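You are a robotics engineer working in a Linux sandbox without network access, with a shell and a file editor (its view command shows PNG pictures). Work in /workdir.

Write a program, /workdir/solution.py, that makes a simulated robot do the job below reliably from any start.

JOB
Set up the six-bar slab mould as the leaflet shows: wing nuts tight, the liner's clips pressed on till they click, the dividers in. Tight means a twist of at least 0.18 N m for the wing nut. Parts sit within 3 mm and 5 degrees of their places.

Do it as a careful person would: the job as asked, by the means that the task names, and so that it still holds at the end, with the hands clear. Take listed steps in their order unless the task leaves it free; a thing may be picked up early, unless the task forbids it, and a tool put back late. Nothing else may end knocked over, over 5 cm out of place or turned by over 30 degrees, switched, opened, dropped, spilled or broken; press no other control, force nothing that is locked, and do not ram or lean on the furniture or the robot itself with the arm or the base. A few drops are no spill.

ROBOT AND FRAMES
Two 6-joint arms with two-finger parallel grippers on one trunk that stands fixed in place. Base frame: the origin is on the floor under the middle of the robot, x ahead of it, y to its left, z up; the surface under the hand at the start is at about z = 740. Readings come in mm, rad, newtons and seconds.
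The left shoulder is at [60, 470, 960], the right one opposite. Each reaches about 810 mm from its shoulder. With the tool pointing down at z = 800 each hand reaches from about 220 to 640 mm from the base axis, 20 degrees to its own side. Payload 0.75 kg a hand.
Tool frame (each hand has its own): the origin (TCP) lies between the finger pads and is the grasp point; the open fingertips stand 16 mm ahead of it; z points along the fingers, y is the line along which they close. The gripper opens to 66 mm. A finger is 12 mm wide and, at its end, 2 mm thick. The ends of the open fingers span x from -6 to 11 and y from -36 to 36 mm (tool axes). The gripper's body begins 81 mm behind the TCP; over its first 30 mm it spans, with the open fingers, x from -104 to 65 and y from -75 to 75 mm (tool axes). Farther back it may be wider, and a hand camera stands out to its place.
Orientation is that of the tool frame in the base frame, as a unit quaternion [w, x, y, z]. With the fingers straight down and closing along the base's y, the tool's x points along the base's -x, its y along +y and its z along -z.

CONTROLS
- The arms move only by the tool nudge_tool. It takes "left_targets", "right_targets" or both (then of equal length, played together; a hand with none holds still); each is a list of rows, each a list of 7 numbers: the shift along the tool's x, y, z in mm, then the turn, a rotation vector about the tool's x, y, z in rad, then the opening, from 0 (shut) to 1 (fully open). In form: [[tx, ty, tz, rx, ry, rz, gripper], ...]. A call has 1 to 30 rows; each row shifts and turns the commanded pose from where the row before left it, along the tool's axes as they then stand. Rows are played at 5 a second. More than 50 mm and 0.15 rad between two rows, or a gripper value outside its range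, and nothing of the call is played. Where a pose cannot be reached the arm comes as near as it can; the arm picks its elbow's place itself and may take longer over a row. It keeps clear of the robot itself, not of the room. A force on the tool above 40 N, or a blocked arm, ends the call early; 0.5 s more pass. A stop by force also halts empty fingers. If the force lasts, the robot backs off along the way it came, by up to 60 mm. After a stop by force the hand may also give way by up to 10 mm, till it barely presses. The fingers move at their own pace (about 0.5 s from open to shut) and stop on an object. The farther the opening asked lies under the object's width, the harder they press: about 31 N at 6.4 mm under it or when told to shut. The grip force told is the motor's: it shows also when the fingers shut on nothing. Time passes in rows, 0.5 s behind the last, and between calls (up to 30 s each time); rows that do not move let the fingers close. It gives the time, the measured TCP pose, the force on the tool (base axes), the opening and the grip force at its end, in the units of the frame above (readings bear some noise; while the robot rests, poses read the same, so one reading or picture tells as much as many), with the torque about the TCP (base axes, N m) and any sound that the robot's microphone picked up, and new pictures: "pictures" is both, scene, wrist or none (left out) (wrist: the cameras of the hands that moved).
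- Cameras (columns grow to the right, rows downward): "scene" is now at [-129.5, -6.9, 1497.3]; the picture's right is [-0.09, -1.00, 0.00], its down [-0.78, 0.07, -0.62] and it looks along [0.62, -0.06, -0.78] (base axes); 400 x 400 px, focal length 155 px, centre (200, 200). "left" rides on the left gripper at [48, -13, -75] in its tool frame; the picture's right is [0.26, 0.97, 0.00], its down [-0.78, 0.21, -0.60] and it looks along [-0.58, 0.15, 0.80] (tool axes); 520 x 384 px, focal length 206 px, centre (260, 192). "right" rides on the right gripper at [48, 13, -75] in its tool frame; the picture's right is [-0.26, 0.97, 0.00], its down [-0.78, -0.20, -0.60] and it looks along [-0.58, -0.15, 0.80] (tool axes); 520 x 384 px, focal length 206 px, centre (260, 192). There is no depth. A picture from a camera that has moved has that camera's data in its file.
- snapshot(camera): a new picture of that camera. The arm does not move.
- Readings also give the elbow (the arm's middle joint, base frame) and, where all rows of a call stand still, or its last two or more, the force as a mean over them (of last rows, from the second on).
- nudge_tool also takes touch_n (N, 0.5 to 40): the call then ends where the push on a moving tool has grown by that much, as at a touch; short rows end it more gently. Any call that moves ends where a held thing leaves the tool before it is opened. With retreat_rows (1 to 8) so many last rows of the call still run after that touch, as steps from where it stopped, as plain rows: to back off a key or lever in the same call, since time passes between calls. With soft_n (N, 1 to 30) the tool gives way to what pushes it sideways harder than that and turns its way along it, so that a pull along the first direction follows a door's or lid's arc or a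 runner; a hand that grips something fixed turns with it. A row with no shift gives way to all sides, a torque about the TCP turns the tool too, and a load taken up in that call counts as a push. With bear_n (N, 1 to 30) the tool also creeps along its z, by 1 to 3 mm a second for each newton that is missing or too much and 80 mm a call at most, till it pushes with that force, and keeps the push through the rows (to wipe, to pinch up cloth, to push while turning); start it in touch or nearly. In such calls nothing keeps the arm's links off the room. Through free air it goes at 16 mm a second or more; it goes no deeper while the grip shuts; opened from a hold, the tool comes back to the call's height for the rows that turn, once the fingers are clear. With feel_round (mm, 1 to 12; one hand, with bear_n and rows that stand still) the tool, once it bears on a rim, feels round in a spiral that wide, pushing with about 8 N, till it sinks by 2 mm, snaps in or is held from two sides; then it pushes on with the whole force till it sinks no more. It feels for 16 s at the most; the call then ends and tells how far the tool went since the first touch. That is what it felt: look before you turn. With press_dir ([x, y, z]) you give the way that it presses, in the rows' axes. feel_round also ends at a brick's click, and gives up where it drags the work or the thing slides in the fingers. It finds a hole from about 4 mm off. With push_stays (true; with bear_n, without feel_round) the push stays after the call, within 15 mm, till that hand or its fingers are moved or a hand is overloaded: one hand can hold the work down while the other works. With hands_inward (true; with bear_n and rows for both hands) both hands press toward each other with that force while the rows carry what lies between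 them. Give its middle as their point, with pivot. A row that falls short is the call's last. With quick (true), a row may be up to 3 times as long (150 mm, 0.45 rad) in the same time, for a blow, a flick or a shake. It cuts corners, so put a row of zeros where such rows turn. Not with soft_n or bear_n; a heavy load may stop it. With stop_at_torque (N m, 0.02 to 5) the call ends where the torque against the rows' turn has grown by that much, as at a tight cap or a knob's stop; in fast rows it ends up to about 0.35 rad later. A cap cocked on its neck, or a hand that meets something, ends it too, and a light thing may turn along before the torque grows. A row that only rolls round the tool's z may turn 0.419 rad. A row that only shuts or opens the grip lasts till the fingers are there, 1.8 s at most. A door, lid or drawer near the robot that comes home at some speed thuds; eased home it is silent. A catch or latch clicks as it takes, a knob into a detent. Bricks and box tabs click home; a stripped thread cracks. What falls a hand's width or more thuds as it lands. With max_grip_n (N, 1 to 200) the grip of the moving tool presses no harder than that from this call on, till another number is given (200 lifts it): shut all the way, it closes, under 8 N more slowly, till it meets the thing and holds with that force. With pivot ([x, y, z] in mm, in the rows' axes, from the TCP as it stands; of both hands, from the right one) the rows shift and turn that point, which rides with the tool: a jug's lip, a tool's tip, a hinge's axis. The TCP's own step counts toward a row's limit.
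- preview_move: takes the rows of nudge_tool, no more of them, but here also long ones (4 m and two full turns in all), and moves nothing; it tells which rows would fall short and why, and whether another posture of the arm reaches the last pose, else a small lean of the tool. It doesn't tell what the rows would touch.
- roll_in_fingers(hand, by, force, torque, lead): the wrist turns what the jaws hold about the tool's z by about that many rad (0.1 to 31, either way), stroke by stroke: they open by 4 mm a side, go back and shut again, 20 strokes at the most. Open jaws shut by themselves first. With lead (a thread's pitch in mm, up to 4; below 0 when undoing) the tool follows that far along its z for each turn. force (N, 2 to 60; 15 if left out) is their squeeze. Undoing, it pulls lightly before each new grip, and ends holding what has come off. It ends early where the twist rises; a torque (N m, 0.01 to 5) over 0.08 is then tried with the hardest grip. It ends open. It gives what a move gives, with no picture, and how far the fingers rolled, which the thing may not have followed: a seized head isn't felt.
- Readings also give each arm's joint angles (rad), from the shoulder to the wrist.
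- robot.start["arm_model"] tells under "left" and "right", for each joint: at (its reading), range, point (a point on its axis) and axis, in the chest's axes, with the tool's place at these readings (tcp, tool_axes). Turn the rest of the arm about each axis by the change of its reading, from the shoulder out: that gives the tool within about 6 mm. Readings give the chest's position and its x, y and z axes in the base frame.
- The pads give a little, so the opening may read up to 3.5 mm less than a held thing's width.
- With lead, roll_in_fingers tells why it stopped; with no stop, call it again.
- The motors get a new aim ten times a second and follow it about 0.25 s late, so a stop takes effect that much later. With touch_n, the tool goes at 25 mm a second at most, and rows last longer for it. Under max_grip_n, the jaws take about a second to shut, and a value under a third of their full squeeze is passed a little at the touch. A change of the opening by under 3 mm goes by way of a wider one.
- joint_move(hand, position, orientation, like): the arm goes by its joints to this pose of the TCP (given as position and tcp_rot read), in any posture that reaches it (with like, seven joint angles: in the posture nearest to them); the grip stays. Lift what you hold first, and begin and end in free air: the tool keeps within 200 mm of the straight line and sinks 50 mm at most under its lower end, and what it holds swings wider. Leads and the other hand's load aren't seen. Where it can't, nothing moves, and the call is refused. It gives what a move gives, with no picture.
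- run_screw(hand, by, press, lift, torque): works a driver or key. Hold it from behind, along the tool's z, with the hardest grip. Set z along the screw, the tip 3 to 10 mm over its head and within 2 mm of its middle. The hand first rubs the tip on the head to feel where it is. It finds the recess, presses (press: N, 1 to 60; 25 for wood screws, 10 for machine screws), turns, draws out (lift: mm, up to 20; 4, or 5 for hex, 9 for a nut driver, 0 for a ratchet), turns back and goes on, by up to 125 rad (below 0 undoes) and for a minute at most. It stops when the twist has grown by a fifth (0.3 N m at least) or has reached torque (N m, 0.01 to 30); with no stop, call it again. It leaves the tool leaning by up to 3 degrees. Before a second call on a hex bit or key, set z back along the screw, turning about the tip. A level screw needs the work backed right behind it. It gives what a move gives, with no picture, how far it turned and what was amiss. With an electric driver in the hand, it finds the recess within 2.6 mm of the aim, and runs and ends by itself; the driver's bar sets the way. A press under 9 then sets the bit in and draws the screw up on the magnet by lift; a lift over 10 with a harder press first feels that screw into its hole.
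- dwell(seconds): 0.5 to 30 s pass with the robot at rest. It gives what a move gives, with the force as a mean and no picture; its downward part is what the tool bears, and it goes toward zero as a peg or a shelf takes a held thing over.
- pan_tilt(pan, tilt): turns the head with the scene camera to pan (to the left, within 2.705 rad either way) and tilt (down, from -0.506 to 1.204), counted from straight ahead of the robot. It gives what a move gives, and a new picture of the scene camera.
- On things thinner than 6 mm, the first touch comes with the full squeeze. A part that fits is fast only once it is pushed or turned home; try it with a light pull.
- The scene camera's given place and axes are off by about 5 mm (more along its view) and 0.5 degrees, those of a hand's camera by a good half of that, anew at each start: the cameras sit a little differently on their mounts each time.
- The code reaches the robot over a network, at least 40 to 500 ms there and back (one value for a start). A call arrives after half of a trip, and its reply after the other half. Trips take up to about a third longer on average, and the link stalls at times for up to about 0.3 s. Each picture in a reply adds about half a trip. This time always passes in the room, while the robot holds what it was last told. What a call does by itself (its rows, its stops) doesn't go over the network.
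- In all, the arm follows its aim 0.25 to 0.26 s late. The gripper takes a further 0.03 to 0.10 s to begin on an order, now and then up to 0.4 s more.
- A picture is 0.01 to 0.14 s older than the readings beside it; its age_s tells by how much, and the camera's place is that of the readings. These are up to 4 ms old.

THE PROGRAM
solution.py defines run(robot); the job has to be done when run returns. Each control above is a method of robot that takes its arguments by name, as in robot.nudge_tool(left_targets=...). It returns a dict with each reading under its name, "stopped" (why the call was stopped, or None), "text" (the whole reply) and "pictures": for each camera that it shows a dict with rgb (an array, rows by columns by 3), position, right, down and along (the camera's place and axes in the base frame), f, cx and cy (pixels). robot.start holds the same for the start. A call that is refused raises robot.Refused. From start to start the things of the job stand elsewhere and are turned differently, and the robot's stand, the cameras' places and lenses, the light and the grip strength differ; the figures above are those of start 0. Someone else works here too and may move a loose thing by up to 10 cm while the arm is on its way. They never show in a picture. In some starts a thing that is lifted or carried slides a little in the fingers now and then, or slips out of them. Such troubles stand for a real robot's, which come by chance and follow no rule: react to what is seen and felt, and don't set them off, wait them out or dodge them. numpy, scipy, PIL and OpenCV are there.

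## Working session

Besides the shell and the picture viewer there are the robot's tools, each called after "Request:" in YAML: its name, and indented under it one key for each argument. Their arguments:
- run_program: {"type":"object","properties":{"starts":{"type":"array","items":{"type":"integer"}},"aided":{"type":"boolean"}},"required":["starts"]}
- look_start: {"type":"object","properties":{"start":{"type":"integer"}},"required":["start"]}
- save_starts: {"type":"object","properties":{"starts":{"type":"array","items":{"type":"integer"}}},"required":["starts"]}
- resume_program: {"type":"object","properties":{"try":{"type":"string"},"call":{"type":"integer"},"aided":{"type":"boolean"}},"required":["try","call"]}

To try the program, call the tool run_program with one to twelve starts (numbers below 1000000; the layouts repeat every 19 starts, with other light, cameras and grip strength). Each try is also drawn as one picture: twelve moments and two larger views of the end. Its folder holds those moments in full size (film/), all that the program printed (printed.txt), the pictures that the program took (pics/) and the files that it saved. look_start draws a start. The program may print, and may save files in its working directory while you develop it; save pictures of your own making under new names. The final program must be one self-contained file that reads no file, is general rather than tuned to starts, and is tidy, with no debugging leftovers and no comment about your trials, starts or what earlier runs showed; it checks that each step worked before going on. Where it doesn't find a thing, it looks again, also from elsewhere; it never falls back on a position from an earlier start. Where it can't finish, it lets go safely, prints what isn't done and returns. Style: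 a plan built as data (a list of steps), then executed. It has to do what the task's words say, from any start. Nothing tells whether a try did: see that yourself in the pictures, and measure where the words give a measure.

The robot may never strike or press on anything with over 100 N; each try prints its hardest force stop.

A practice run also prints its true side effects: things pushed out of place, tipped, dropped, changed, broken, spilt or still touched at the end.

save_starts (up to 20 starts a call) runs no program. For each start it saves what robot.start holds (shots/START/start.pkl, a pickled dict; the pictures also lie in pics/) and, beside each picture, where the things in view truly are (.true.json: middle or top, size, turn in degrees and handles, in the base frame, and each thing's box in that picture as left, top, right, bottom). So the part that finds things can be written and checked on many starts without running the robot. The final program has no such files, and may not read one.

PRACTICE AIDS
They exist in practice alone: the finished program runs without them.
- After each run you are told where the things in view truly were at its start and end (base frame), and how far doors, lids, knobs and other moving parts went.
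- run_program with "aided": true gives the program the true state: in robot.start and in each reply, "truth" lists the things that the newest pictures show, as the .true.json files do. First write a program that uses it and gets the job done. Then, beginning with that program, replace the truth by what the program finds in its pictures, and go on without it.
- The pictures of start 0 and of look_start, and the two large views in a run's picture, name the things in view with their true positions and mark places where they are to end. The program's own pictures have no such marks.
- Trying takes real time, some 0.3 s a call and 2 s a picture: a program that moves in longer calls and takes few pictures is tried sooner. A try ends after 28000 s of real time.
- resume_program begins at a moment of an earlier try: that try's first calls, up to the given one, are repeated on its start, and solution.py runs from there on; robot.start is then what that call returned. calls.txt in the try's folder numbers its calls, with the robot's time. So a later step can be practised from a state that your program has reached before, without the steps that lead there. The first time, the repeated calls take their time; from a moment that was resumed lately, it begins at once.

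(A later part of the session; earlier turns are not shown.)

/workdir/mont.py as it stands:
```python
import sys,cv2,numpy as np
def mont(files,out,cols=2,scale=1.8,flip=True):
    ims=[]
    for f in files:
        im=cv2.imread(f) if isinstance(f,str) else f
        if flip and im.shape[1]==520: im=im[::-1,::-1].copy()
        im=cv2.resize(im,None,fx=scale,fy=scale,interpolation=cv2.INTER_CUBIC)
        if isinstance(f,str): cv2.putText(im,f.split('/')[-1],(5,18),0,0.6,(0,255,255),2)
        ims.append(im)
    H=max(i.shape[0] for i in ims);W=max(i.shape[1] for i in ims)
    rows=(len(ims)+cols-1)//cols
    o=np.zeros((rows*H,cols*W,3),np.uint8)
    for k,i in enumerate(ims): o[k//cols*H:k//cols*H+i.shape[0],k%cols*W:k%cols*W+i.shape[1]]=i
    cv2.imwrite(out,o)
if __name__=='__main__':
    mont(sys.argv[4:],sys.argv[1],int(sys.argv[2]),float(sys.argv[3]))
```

```bash
cd /workdir; for d in runs/039*; do echo $d; grep -v 'found\|stroke.*False\|wring\|^      play' $d/log.txt | sed 's/np.float64//g; s/array//g' | cut -c1-170; done
```

```text
runs/039_start18
ROUND [24 78s] [91, 90, 3, 1]
   avoid 34
  [26 115s] inspect (69.31220662942542, ([ 84., 443.,  -3.]), (-171.0), (91.0)) (([ 84., 442.,  -3.]), -172.0, 90)
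  [30 126s] took wing nut left w 12.3 8.6 False lean 16.1 [ 1. -0.6 0.3]
TROUBLE the fingers missed the wing nut
ROUND [32 129s] [88, 89, 3, 2]
   avoid 34
  [34 138s] inspect (47.25902911545912, ([ 95., 439.,   2.]), (-14.0), (27.0)) (([107., 441.,  -3.]), -174.0, 118)
TROUBLE the wing nut is not where it was
ROUND [37 148s] [89, 3, 2, 115]
   avoid 12.3
  [39 158s] inspect (73.63680495129185, ([107., 442.,  -3.]), (-174.0), (118.0)) (([107., 441.,  -3.]), -174.0, 118)
  [43 171s] took wing nut left w 34 33.4 False lean 34.9 [ 1.4 0.4 -0.4]
  [49 186s] set down lean 56.5 tilt 26.0 [-99. 386.7 2.8]
  [51 193s] inspect (78.4479283748049, ([-100.,  384.,    9.]), (-33.0), (2.0)) (([-100.,  384.,    9.]), -32.0, 0)
  [55 205s] took wing nut left w 12.6 11.0 True lean 3.0 [-1.2 0.8 -1. ]
  [56 206s] held not seen wing nut
GOT IT
  [59 215s] dropped at [-126.4 386.6 25. ]
ROUND [64 226s] [89, 2, 2, 95]
   avoid 34
  [66 246s] inspect (68.76278830507084, ([-172.,  371.,   -4.]), (84.0), (89.0)) (([-171.,  370.,   -3.]), 86.0, 90)
  [68 255s] inspect (68.7227578301236, ([ 16., 439.,  -2.]), (-149.0), (84.0)) (([ 17., 439.,  -3.]), -150.0, 90)
  [72 268s] took wing nut left w 12.3 8.4 False lean 24.5 [0.9 1. 2. ]
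TROUBLE the fingers missed the wing nut
ROUND [74 272s] [88, 2, 2, 88]
   avoid 34
  [75 276s] jump left wing nut 35.4 100 85.7 88 [-1.93 -0.41 -1.62 0.02 -0.11 -0.03]
  [76 280s] inspect (63.20341224342564, ([ 20., 439.,  -3.]), (-157.0), (87.0)) (([ 20., 439.,  -3.]), -157.0, 90)
  [80 292s] took wing nut left w 12.3 0.0 False lean 25.2 [ 1.3 -0.6 1.7]
TROUBLE the fingers missed the wing nut
ROUND [82 295s] [89, 2, 2, 88]
   avoid 12.3
  [87 307s] took wing nut left w 34 11.4 False lean 33.4 [-0.3 -0.7 0.6]
TROUBLE the fingers missed the wing nut
ROUND [91 314s] [89, 2, 2, 93]
   avoid 34
  [93 322s] inspect (50.52622848841346, ([ 28., 438.,  -1.]), (173.0), (32.0)) (([ 30., 443.,  -3.]), -159.0, 90)
TROUBLE the wing nut is not where it was
ROUND [96 333s] [2, 1, 93, 98]
   avoid 34
  [98 342s] inspect (63.54183348805989, ([ 30., 443.,  -2.]), (-159.0), (88.0)) (([ 30., 443.,  -3.]), -159.0, 90)
  [102 354s] took wing nut left w 12.3 9.1 False lean 18.6 [ 0.9 1.1 -0. ]
   !! 103 nudge_tool stopped in row 4 (left hand): the held thing left the tool; the commanded pose is now the measured one
TROUBLE the wing nut slipped out of the fingers
ROUND [107 365s] [2, 1, 93, 93]
   avoid 34
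  [109 376s] inspect (65.41054347905686, ([ 28., 443.,  -2.]), (-150.0), (89.0)) (([ 28., 442.,  -3.]), -151.0, 90)
  [113 387s] took wing nut left w 12.3 9.5 False lean 19.3 [1.1 0.1 0.8]
   !! 114 nudge_tool stopped in row 4 (left hand): the held thing left the tool; the commanded pose is now the measured one
TROUBLE the wing nut slipped out of the fingers
ROUND [118 398s] [2, 1, 93, 93]
   avoid 34
  [120 409s] inspect (66.5630806932344, ([ 25., 442.,  -2.]), (-149.0), (88.0)) (([ 25., 441.,  -3.]), -149.0, 90)
   !! 124 nudge_tool stopped in row 3 (left hand): the held thing left the tool; the commanded pose is now the measured one
TROUBLE the left arm was stopped: stopped in row 3 (left hand): the held thing left the tool; the commanded pose is now the measured one
ROUND [127 424s] [2, 1, 93, 87]
   avoid 34
  [128 427s] jump left wing nut 48.1 108 85.2 117 [ 1.83 -0.63 -0.75 0.01 0.03 0. ]
  [131 433s] took wing nut left w 12.3 8.0 False lean 17.7 [ 1.8 -0.4 -0.1]
TROUBLE the fingers missed the wing nut
ROUND [133 437s] [2, 1, 93, 88]
   avoid 34
  [134 441s] jump left wing nut 42.9 121 72.6 108 [ 1.97 -0.82 0.33 0.01 -0. 0.02]
  [135 444s] inspect (65.16401959073129, ([ 23., 439.,  -2.]), (-145.0), (88.0)) (([ 23., 438.,  -3.]), -146.0, 90)
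  [139 455s] took wing nut left w 12.3 9.9 False lean 18.3 [0.4 0.3 0.2]
   !! 140 nudge_tool stopped in row 4 (left hand): the held thing left the tool; the commanded pose is now the measured one
TROUBLE the wing nut slipped out of the fingers
ROUND [147 487s] [2, 1, 93]
   avoid 34
  [149 510s] inspect (52.122082892460796, ([-151.,  381.,   -3.]), (-82.0), (38.0)) (([-176.,  390.,   -3.]), 154.0, 90)
TROUBLE the wing nut is not where it was
ROUND [152 521s] [2, 1, 92]
   avoid 34
  [154 537s] inspect (68.46392431771163, ([-176.,  390.,   -2.]), (154.0), (88.0)) (([-176.,  390.,   -3.]), 154.0, 90)
  [158 548s] took wing nut left w 12.3 9.1 False lean 25.2 [-1.7 -2.6 -0.5]
   !! 159 nudge_tool stopped in row 4 (left hand): the held thing left the tool; the commanded pose is now the measured one
TROUBLE the wing nut slipped out of the fingers
ROUND [163 560s] [1, 1, 92]
   avoid 12.3
  [165 572s] inspect (65.88014553781635, ([-177.,  390.,   -2.]), (147.0), (89.0)) (([-176.,  390.,   -3.]), 148.0, 90)
  [169 583s] took wing nut left w 12.3 9.3 False lean 27.1 [ 0.4 -1.3 -0.8]
   !! 170 nudge_tool stopped in row 4 (left hand): the held thing left the tool; the commanded pose is now the measured one
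TROUBLE the wing nut slipped out of the fingers
ROUND [174 595s] [1, 1, 95]
   avoid 12.3
  [176 608s] inspect (66.58236936040821, ([-177.,  390.,   -2.]), (146.0), (88.0)) (([-176.,  390.,   -3.]), 147.0, 90)
  [180 619s] took wing nut left w 12.3 9.7 False lean 26.4 [-0.5 -1.6 -0.7]
   !! 181 nudge_tool stopped in row 4 (left hand): the held thing left the tool; the commanded pose is now the measured one
TROUBLE the wing nut slipped out of the fingers
ROUND [185 630s] [1, 1, 98]
   avoid 12.3
  [187 642s] inspect (68.25218737763913, ([-177.,  389.,   -2.]), (141.0), (87.0)) (([-177.,  389.,   -3.]), 139.0, 90)
  [191 654s] took wing nut left w 34 20.9 False lean 23.0 [ 2.5 -0.7 3.7]
TROUBLE the fingers missed the wing nut
runs/039_start9
ROUND [24 74s] [0, 1, 1, 116]
   avoid 34
  [26 100s] inspect (80.24789524658658, ([-171.,  313.,   -3.]), (-106.0), (118.0)) (([-171.,  312.,   -3.]), -107.0, 118)
  [30 110s] took wing nut left w 12.3 0.0 False lean 8.7 [-1.5 -0.7 -1.8]
TROUBLE the fingers missed the wing nut
ROUND [32 114s] [0, 1, 2, 119]
   avoid 12.3
  [34 121s] jump left wing nut 30.5 112 68.3 111 [-2.64 -2.49 -3.4 -0. -0.06 0.05]
  [34 121s] inspect (81.04434810264699, ([-169.,  314.,   -3.]), (-107.0), (90.0)) (([-169.,  314.,   -3.]), -107.0, 90)
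  [38 131s] took wing nut left w 12.3 7.9 False lean 18.1 [ 3.2 -0.5 -0.1]
TROUBLE the fingers missed the wing nut
ROUND [40 136s] [0, 1, 2, 88]
   avoid 34
  [41 138s] jump left wing nut 64.5 131 85.8 130 [ 1.5 -0.75 -1.2 -0. 0. 0.01]
  [42 142s] inspect (80.17181735300588, ([-168.,  313.,   -2.]), (-105.0), (89.0)) (([-168.,  313.,   -3.]), -106.0, 90)
  [46 152s] took wing nut left w 12.3 7.6 False lean 17.3 [ 2.5 0.2 -0.2]
TROUBLE the fingers missed the wing nut
ROUND [48 156s] [0, 1, 2, 88]
   avoid 34
  [49 158s] jump left wing nut 28.2 133 81.9 116 [10.4 -2.66 0.38 -0.03 -0.14 0.01]
  [50 162s] inspect (84.00061438652145, ([-171.,  304.,   -2.]), (-113.0), (90.0)) (([-171.,  304.,   -3.]), -114.0, 90)
  [54 171s] took wing nut left w 12.3 7.6 False lean 17.3 [ 1.3 -0.2 -0.6]
TROUBLE the fingers missed the wing nut
ROUND [56 175s] [0, 1, 2, 88]
   avoid 34
  [57 178s] jump left wing nut 69.8 120 86.9 116 [ 2.41 -1.22 -0.87 -0. -0.05 0.02]
  [58 182s] inspect (86.45370479941671, ([-171.,  302.,   -3.]), (-115.0), (90.0)) (([-170.,  302.,   -3.]), -117.0, 90)
  [62 192s] took wing nut left w 12.3 7.9 False lean 17.8 [ 3. 0.7 -0.3]
TROUBLE the fingers missed the wing nut
ROUND [64 196s] [0, 1, 2, 89]
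   avoid 34
  [65 199s] jump left wing nut 29.0 121 86.8 122 [-0.45 -0.17 -3.67 -0. 0.02 0.02]
  [66 203s] inspect (56.311773352164195, ([-165.,  303.,    2.]), (-156.0), (50.0)) (([-167.,  300.,   -3.]), -116.0, 90)
TROUBLE the wing nut is not where it was
ROUND [69 214s] [0, 1, 3, 89]
   avoid 34
  [71 222s] inspect (80.46981063559925, ([-167.,  301.,   -3.]), (-114.0), (91.0)) (([-167.,  300.,   -3.]), -116.0, 90)
  [75 234s] took wing nut left w 12.3 0.0 False lean 24.8 [-3.8 -0.2 0.3]
TROUBLE the fingers missed the wing nut
ROUND [77 237s] [0, 1, 3, 89]
   avoid 34
  [78 240s] jump left wing nut 24.4 148 70.1 143 [-1.91 -0.22 -7.33 0.07 0.06 -0.01]
  [79 245s] inspect (78.83421361028272, ([-161.,  299.,   -3.]), (-110.0), (99.0)) (([-161.,  299.,   -3.]), -111.0, 98)
  [85 258s] took wing nut left w 12.3 2.9 False lean 31.4 [-3.7 -1. 1.5]
TROUBLE the fingers missed the wing nut
ROUND [87 261s] [0, 1, 4, 98]
   avoid 12.3
  [89 265s] jump left wing nut 39.2 137 63.7 135 [ 3.76 -1.3 1.31 -0. -0.12 -0.05]
  [90 269s] inspect (79.05920889885691, ([-162.,  296.,   -3.]), (-119.0), (118.0)) (([-162.,  296.,   -3.]), -119.0, 118)
  [94 280s] took wing nut left w 12.3 0.0 False lean 8.2 [-1. 1.7 -0.8]
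TROUBLE the fingers missed the wing nut
ROUND [96 284s] [0, 1, 4, 119]
   avoid 34
  [97 287s] jump left wing nut 45.5 118 68.6 117 [ 1.49 -2.23 -3.58 -0.04 -0.06 0. ]
  [98 291s] inspect (77.7692890974792, ([-161.,  293.,   -2.]), (-120.0), (92.0)) (([-160.,  293.,   -3.]), -120.0, 92)
   !! 102 nudge_tool stopped in row 3 (left hand): the held thing left the tool; the commanded pose is now the measured one
TROUBLE the left arm was stopped: stopped in row 3 (left hand): the held thing left the tool; the commanded pose is now the measured one
ROUND [105 305s] [0, 1, 4, 91]
   avoid 34
  [106 308s] jump left wing nut 43.7 122 72.1 119 [ 2.56 -1.85 -0.08 -0.03 0.07 -0.03]
TROUBLE the left wrist cannot follow a straight line
ROUND [109 313s] [0, 1, 4, 89]
   avoid 12.3
  [117 328s] took wing nut left w 12.3 9.8 False lean 26.9 [-3.7 -1.2 1.1]
   !! 118 nudge_tool stopped in row 4 (left hand): the held thing left the tool; the commanded pose is now the measured one
TROUBLE the wing nut slipped out of the fingers
ROUND [125 343s] [0, 1, 4, 117]
   avoid 12.3
  [127 351s] inspect (77.12629956587381, ([-162.,  288.,   -3.]), (-116.0), (119.0)) (([-161.,  288.,   -3.]), -116.0, 118)
  [131 362s] took wing nut left w 12.3 0.0 False lean 9.4 [-2.5 -0.8 -0.9]
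TROUBLE the fingers missed the wing nut
ROUND [133 365s] [0, 1, 4, 120]
   avoid 34
  [134 369s] jump left wing nut 70.5 119 80.7 121 [-0.87 -0.19 1.21 -0.02 0.04 -0.01]
  [135 372s] inspect (84.90678109980794, ([-163.,  289.,   -3.]), (-113.0), (118.0)) (([-162.,  289.,   -3.]), -113.0, 118)
  [139 383s] took wing nut left w 12.3 0.0 False lean 8.9 [-2.1 -0.5 -1.8]
TROUBLE the fingers missed the wing nut
ROUND [141 387s] [0, 1, 4, 119]
   avoid 34
  [143 394s] jump left wing nut 37.5 102 66.4 95 [ 2.81 -3.94 -6.31 -0.01 -0.04 0.02]
  [143 394s] inspect (79.98738643638846, ([-162.,  283.,   -3.]), (-115.0), (90.0)) (([-161.,  283.,   -3.]), -114.0, 90)
  [147 405s] took wing nut left w 12.3 7.9 False lean 25.5 [-2.3 -0.7 0.8]
TROUBLE the fingers missed the wing nut
ROUND [149 409s] [0, 1, 4, 88]
   avoid 34
  [150 411s] jump left wing nut 71.8 159 87.8 158 [ 1.46 0.94 -0.75 0.02 -0.06 -0.02]
  [151 415s] inspect (83.59819059234697, ([-161.,  282.,   -3.]), (-118.0), (90.0)) (([-160.,  282.,   -3.]), -118.0, 90)
  [155 426s] took wing nut left w 12.3 0.0 False lean 26.5 [-3.2 0. 1.4]
TROUBLE the fingers missed the wing nut
ROUND [159 432s] [0, 1, 4, 88]
   avoid 12.3
  [160 434s] jump left wing nut 44.2 123 67.7 123 [-5.87 -1.96 4.5 -0.03 0.18 0. ]
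  [161 438s] inspect (86.40127220977423, ([-161.,  287.,   -3.]), (-116.0), (119.0)) (([-159.,  288.,   -3.]), -116.0, 118)
  [165 449s] took wing nut left w 12.3 7.9 False lean 9.3 [-2.6 -0.6 -1.6]
TROUBLE the fingers missed the wing nut
ROUND [167 453s] [0, 1, 4, 120]
   avoid 34
  [169 460s] inspect (77.9195050370926, ([-160.,  286.,   -3.]), (-114.0), (92.0)) (([-158.,  286.,   -3.]), -113.0, 93)
  [173 473s] took wing nut left w 12.3 0.0 False lean 27.5 [-2.5 -0.7 1.4]
TROUBLE the fingers missed the wing nut
ROUND [175 477s] [0, 1, 5, 91]
   avoid 12.3
  [176 479s] jump left wing nut 44.9 154 86.8 154 [ 5.03 1.19 -1.81 -0.02 -0.08 -0.02]
  [177 483s] inspect (86.44690357646863, ([-160.,  281.,   -3.]), (-117.0), (90.0)) (([-158.,  281.,   -3.]), -117.0, 90)
  [181 494s] took wing nut left w 12.3 7.6 False lean 25.9 [-3.3 -0.8 1.4]
TROUBLE the fingers missed the wing nut
ROUND [183 498s] [0, 1, 4, 88]
   avoid 34
  [184 500s] jump left wing nut 47.9 160 84.5 161 [ 2.41 1.68 -0.87 0.07 0.04 0.02]
  [185 504s] inspect (86.02110395067454, ([-160.,  278.,   -3.]), (-116.0), (98.0)) (([-158.,  278.,   -3.]), -116.0, 98)
  [189 516s] took wing nut left w 12.3 7.5 False lean 16.7 [-2.1 -0.3 0.3]
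TROUBLE the fingers missed the wing nut
ROUND [191 520s] [0, 1, 4, 98]
   avoid 12.3
  [192 523s] jump left wing nut 50.3 147 78.0 131 [ 2.45 -0.14 -0.9 -0.07 -0.04 -0.03]
  [193 527s] inspect (80.52087265681749, ([-160.,  276.,   -4.]), (-117.0), (91.0)) (([-158.,  276.,   -3.]), -117.0, 90)
  [197 538s] took wing nut left w 12.3 7.3 False lean 26.3 [-3.4 -1.3 0.6]
TROUBLE the fingers missed the wing nut
ROUND [199 542s] [0, 1, 5, 88]
   avoid 34
  [200 544s] jump left wing nut 54.9 156 86.8 158 [ 1.46 0.44 -1.11 -0.01 0.05 0. ]
  [201 548s] inspect (87.36830430943938, ([-160.,  273.,   -4.]), (-113.0), (90.0)) (([-157.,  274.,   -3.]), -113.0, 90)
  [205 559s] took wing nut left w 12.3 8.2 False lean 25.5 [-2.5 -0.7 1.1]
TROUBLE the fingers missed the wing nut
ROUND [207 563s] [0, 1, 5, 88]
   avoid 34
  [208 566s] jump left wing nut 51.2 156 89.6 158 [ 3.43 1.52 -0.62 0.01 -0.05 -0.01]
  [209 570s] inspect (86.49050847903797, ([-160.,  270.,   -4.]), (-116.0), (90.0)) (([-157.,  271.,   -3.]), -115.0, 90)
  [213 581s] took wing nut left w 12.3 7.3 False lean 26.2 [-0.6 -0.7 1.3]
TROUBLE the fingers missed the wing nut
ROUND [215 585s] [0, 1, 4, 89]
   avoid 34
  [216 587s] jump left wing nut 53.2 156 85.6 155 [ 3.09 1.39 0.38 0. -0.07 -0.02]
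  [217 592s] inspect (84.00876739478072, ([-161.,  268.,   -4.]), (-119.0), (90.0)) (([-158.,  268.,   -3.]), -119.0, 90)
  [221 603s] took wing nut left w 12.3 7.5 False lean 26.0 [-2.8 -0.8 1.2]
TROUBLE the fingers missed the wing nut
ROUND [225 610s] [0, 1, 4, 89]
   avoid 34
  [226 612s] jump left wing nut 48.3 118 86.9 120 [ 2.2 0.71 -1.85 0. -0.02 -0.02]
  [227 616s] inspect (85.2428429212381, ([-160.,  265.,   -4.]), (-120.0), (91.0)) (([-157.,  266.,   -3.]), -121.0, 90)
  [231 628s] took wing nut left w 12.3 0.0 False lean 27.4 [-3.1 -0.3 2.1]
TROUBLE the fingers missed the wing nut
ROUND [233 631s] [0, 1, 4, 89]
   avoid 34
  [235 638s] jump left wing nut 40.6 76 73.9 79 [-1.1 -0.17 -0.52 0.06 -0.12 0.05]
  [235 638s] inspect (82.58886288559728, ([-160.,  266.,   -4.]), (-126.0), (92.0)) (([-156.,  267.,   -3.]), -126.0, 91)
  [239 650s] took wing nut left w 12.3 9.4 False lean 15.5 [1.5 1.7 0.4]
   !! 240 nudge_tool stopped in row 4 (left hand): the held thing left the tool; the commanded pose is now the measured one
TROUBLE the wing nut slipped out of the fingers
```

```bash
cd /workdir; cat ov.py; ls runs/039_start18/o | tr '\n' ' '; python3 ov.py 039_start18 4 0.36 25 26 27 28 29 33 34 35 36 37 38 39 40 41 44 45
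```

```text
"""ov.py RUN cols scale calls... : montage of overlays (nearest call; suffix l/r picks a hand; p prefix = plain picture)"""
import sys,glob,os
from mont import mont
d=glob.glob('/workdir/runs/%s*'%sys.argv[1])[0]; out=[]
for a in sys.argv[4:]:
    F=sorted(glob.glob(d+'/o/*.jpg')); 
    if a[-1] in 'lr': F=[f for f in F if os.path.basename(f)[:-4].split('_')[1][0]==a[-1]]; a=a[:-1]
    out.append(min(F,key=lambda f:abs(int(os.path.basename(f).split('_')[0])-int(a))))
mont(out,'/workdir/v/m.png',int(sys.argv[2]),float(sys.argv[3]))
004_left.jpg 005_left.jpg 006_left.jpg 007_left.jpg 008_left.jpg 009_left.jpg 010_left.jpg 011_left.jpg 012_left.jpg 013_left.jpg 015_right.jpg 016_right.jpg 017_right.jpg 018_right.jpg 019_right.jpg 020_right.jpg 021_right.jpg 022_right.jpg 023_right.jpg 024_right.jpg 025_left.jpg 026_left.jpg 027_left.jpg 028_left.jpg 033_left.jpg 034_left.jpg 035_left.jpg 036_left.jpg 037_left.jpg 038_left.jpg 039_left.jpg 040_left.jpg 041_left.jpg 044_left.jpg 045_left.jpg 050_left.jpg 051_left.jpg 052_left.jpg 053_left.jpg 056_left.jpg 062_left.jpg 063_left.jpg 064_left.jpg 065_left.jpg 066_left.jpg 067_left.jpg 068_left.jpg 069_left.jpg 070_left.jpg 075_left.jpg 076_left.jpg 077_left.jpg 078_left.jpg 083_left.jpg 084_left.jpg 085_left.jpg 092_left.jpg 093_left.jpg 094_left.jpg 095_left.jpg 096_left.jpg 097_left.jpg 098_left.jpg 099_left.jpg 100_left.jpg 105_left.jpg 106_left.jpg 107_left.jpg 108_left.jpg 109_left.jpg 110_left.jpg 111_left.jpg 116_left.jpg 117_left.jpg 118_left.jpg 119_left.jpg 120_left.jpg 121_left.jpg 122_left.jpg 128_left.jpg 129_left.jpg 134_left.jpg 135_left.jpg 136_left.jpg 137_left.jpg 142_left.jpg 143_left.jpg 144_left.jpg 145_left.jpg 146_left.jpg 147_left.jpg 148_left.jpg 149_left.jpg 150_left.jpg 151_left.jpg 152_left.jpg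 153_left.jpg 154_left.jpg 155_left.jpg 156_left.jpg 161_left.jpg 162_left.jpg 163_left.jpg 164_left.jpg 165_left.jpg 166_left.jpg 167_left.jpg 172_left.jpg 173_left.jpg 174_left.jpg 175_left.jpg 176_left.jpg 177_left.jpg 178_left.jpg 183_left.jpg 184_left.jpg 185_left.jpg 186_left.jpg 187_left.jpg 188_left.jpg 189_left.jpg 
```

View /workdir/v/m.png

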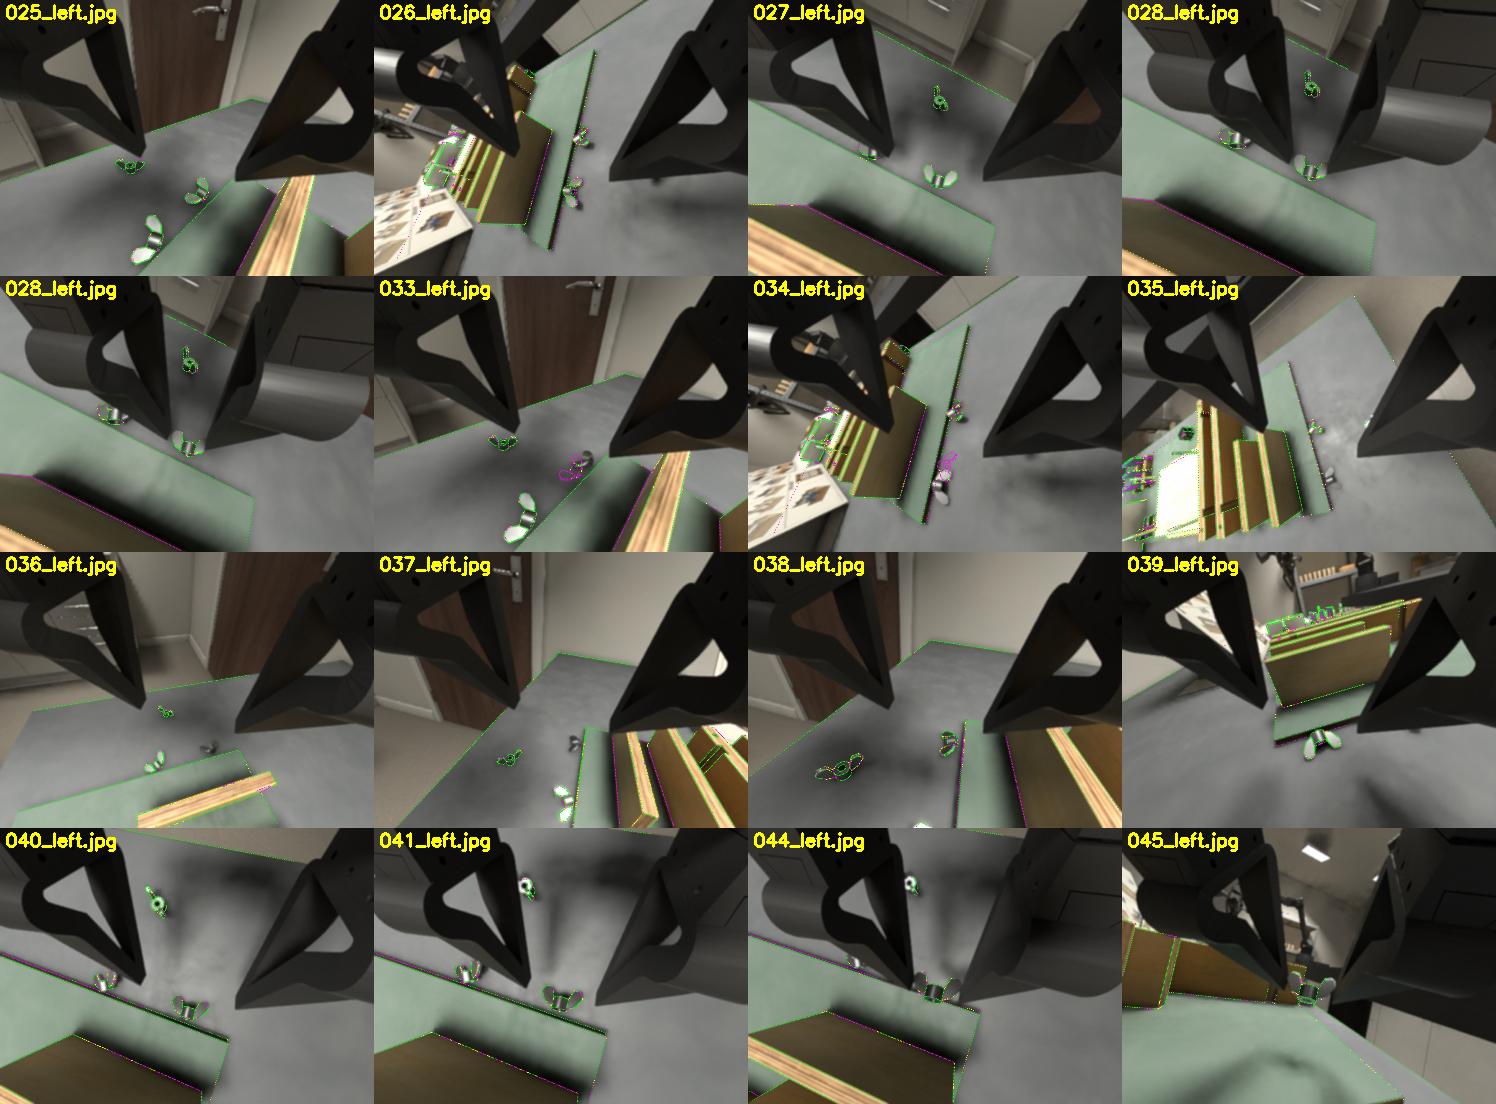

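```bash
cd /workdir; sed -n '/\[43 171s\]/,/\[55 205s\]/p' runs/039_start18/log.txt | cut -c1-200; sed -n 44,50p runs/039_start18/calls.txt | cut -c1-250; python3 ov.py 039_start18 4 0.36 45 50 51 52 62 63 64 65 66 67 68 69 75 76 92 93
```

```text
  [43 171s] took wing nut left w 34 33.4 False lean 34.9 [ 1.4 0.4 -0.4]
  [49 186s] set down lean 56.5 tilt 26.0 [-99. 386.7 2.8]
  [51 193s] inspect (78.4479283748049, array([-100.,  384.,    9.]), np.float64(-33.0), np.float64(2.0)) (array([-100.,  384.,    9.]), -32.0, 0)
  [55 205s] took wing nut left w 12.6 11.0 True lean 3.0 [-1.2 0.8 -1. ]
44 172.3 s nudge_tool
45 178.7 s nudge_tool
46 181.4 s nudge_tool
47 182.7 s nudge_tool
48 184.0 s nudge_tool
49 185.5 s nudge_tool
50 189.3 s nudge_tool
```

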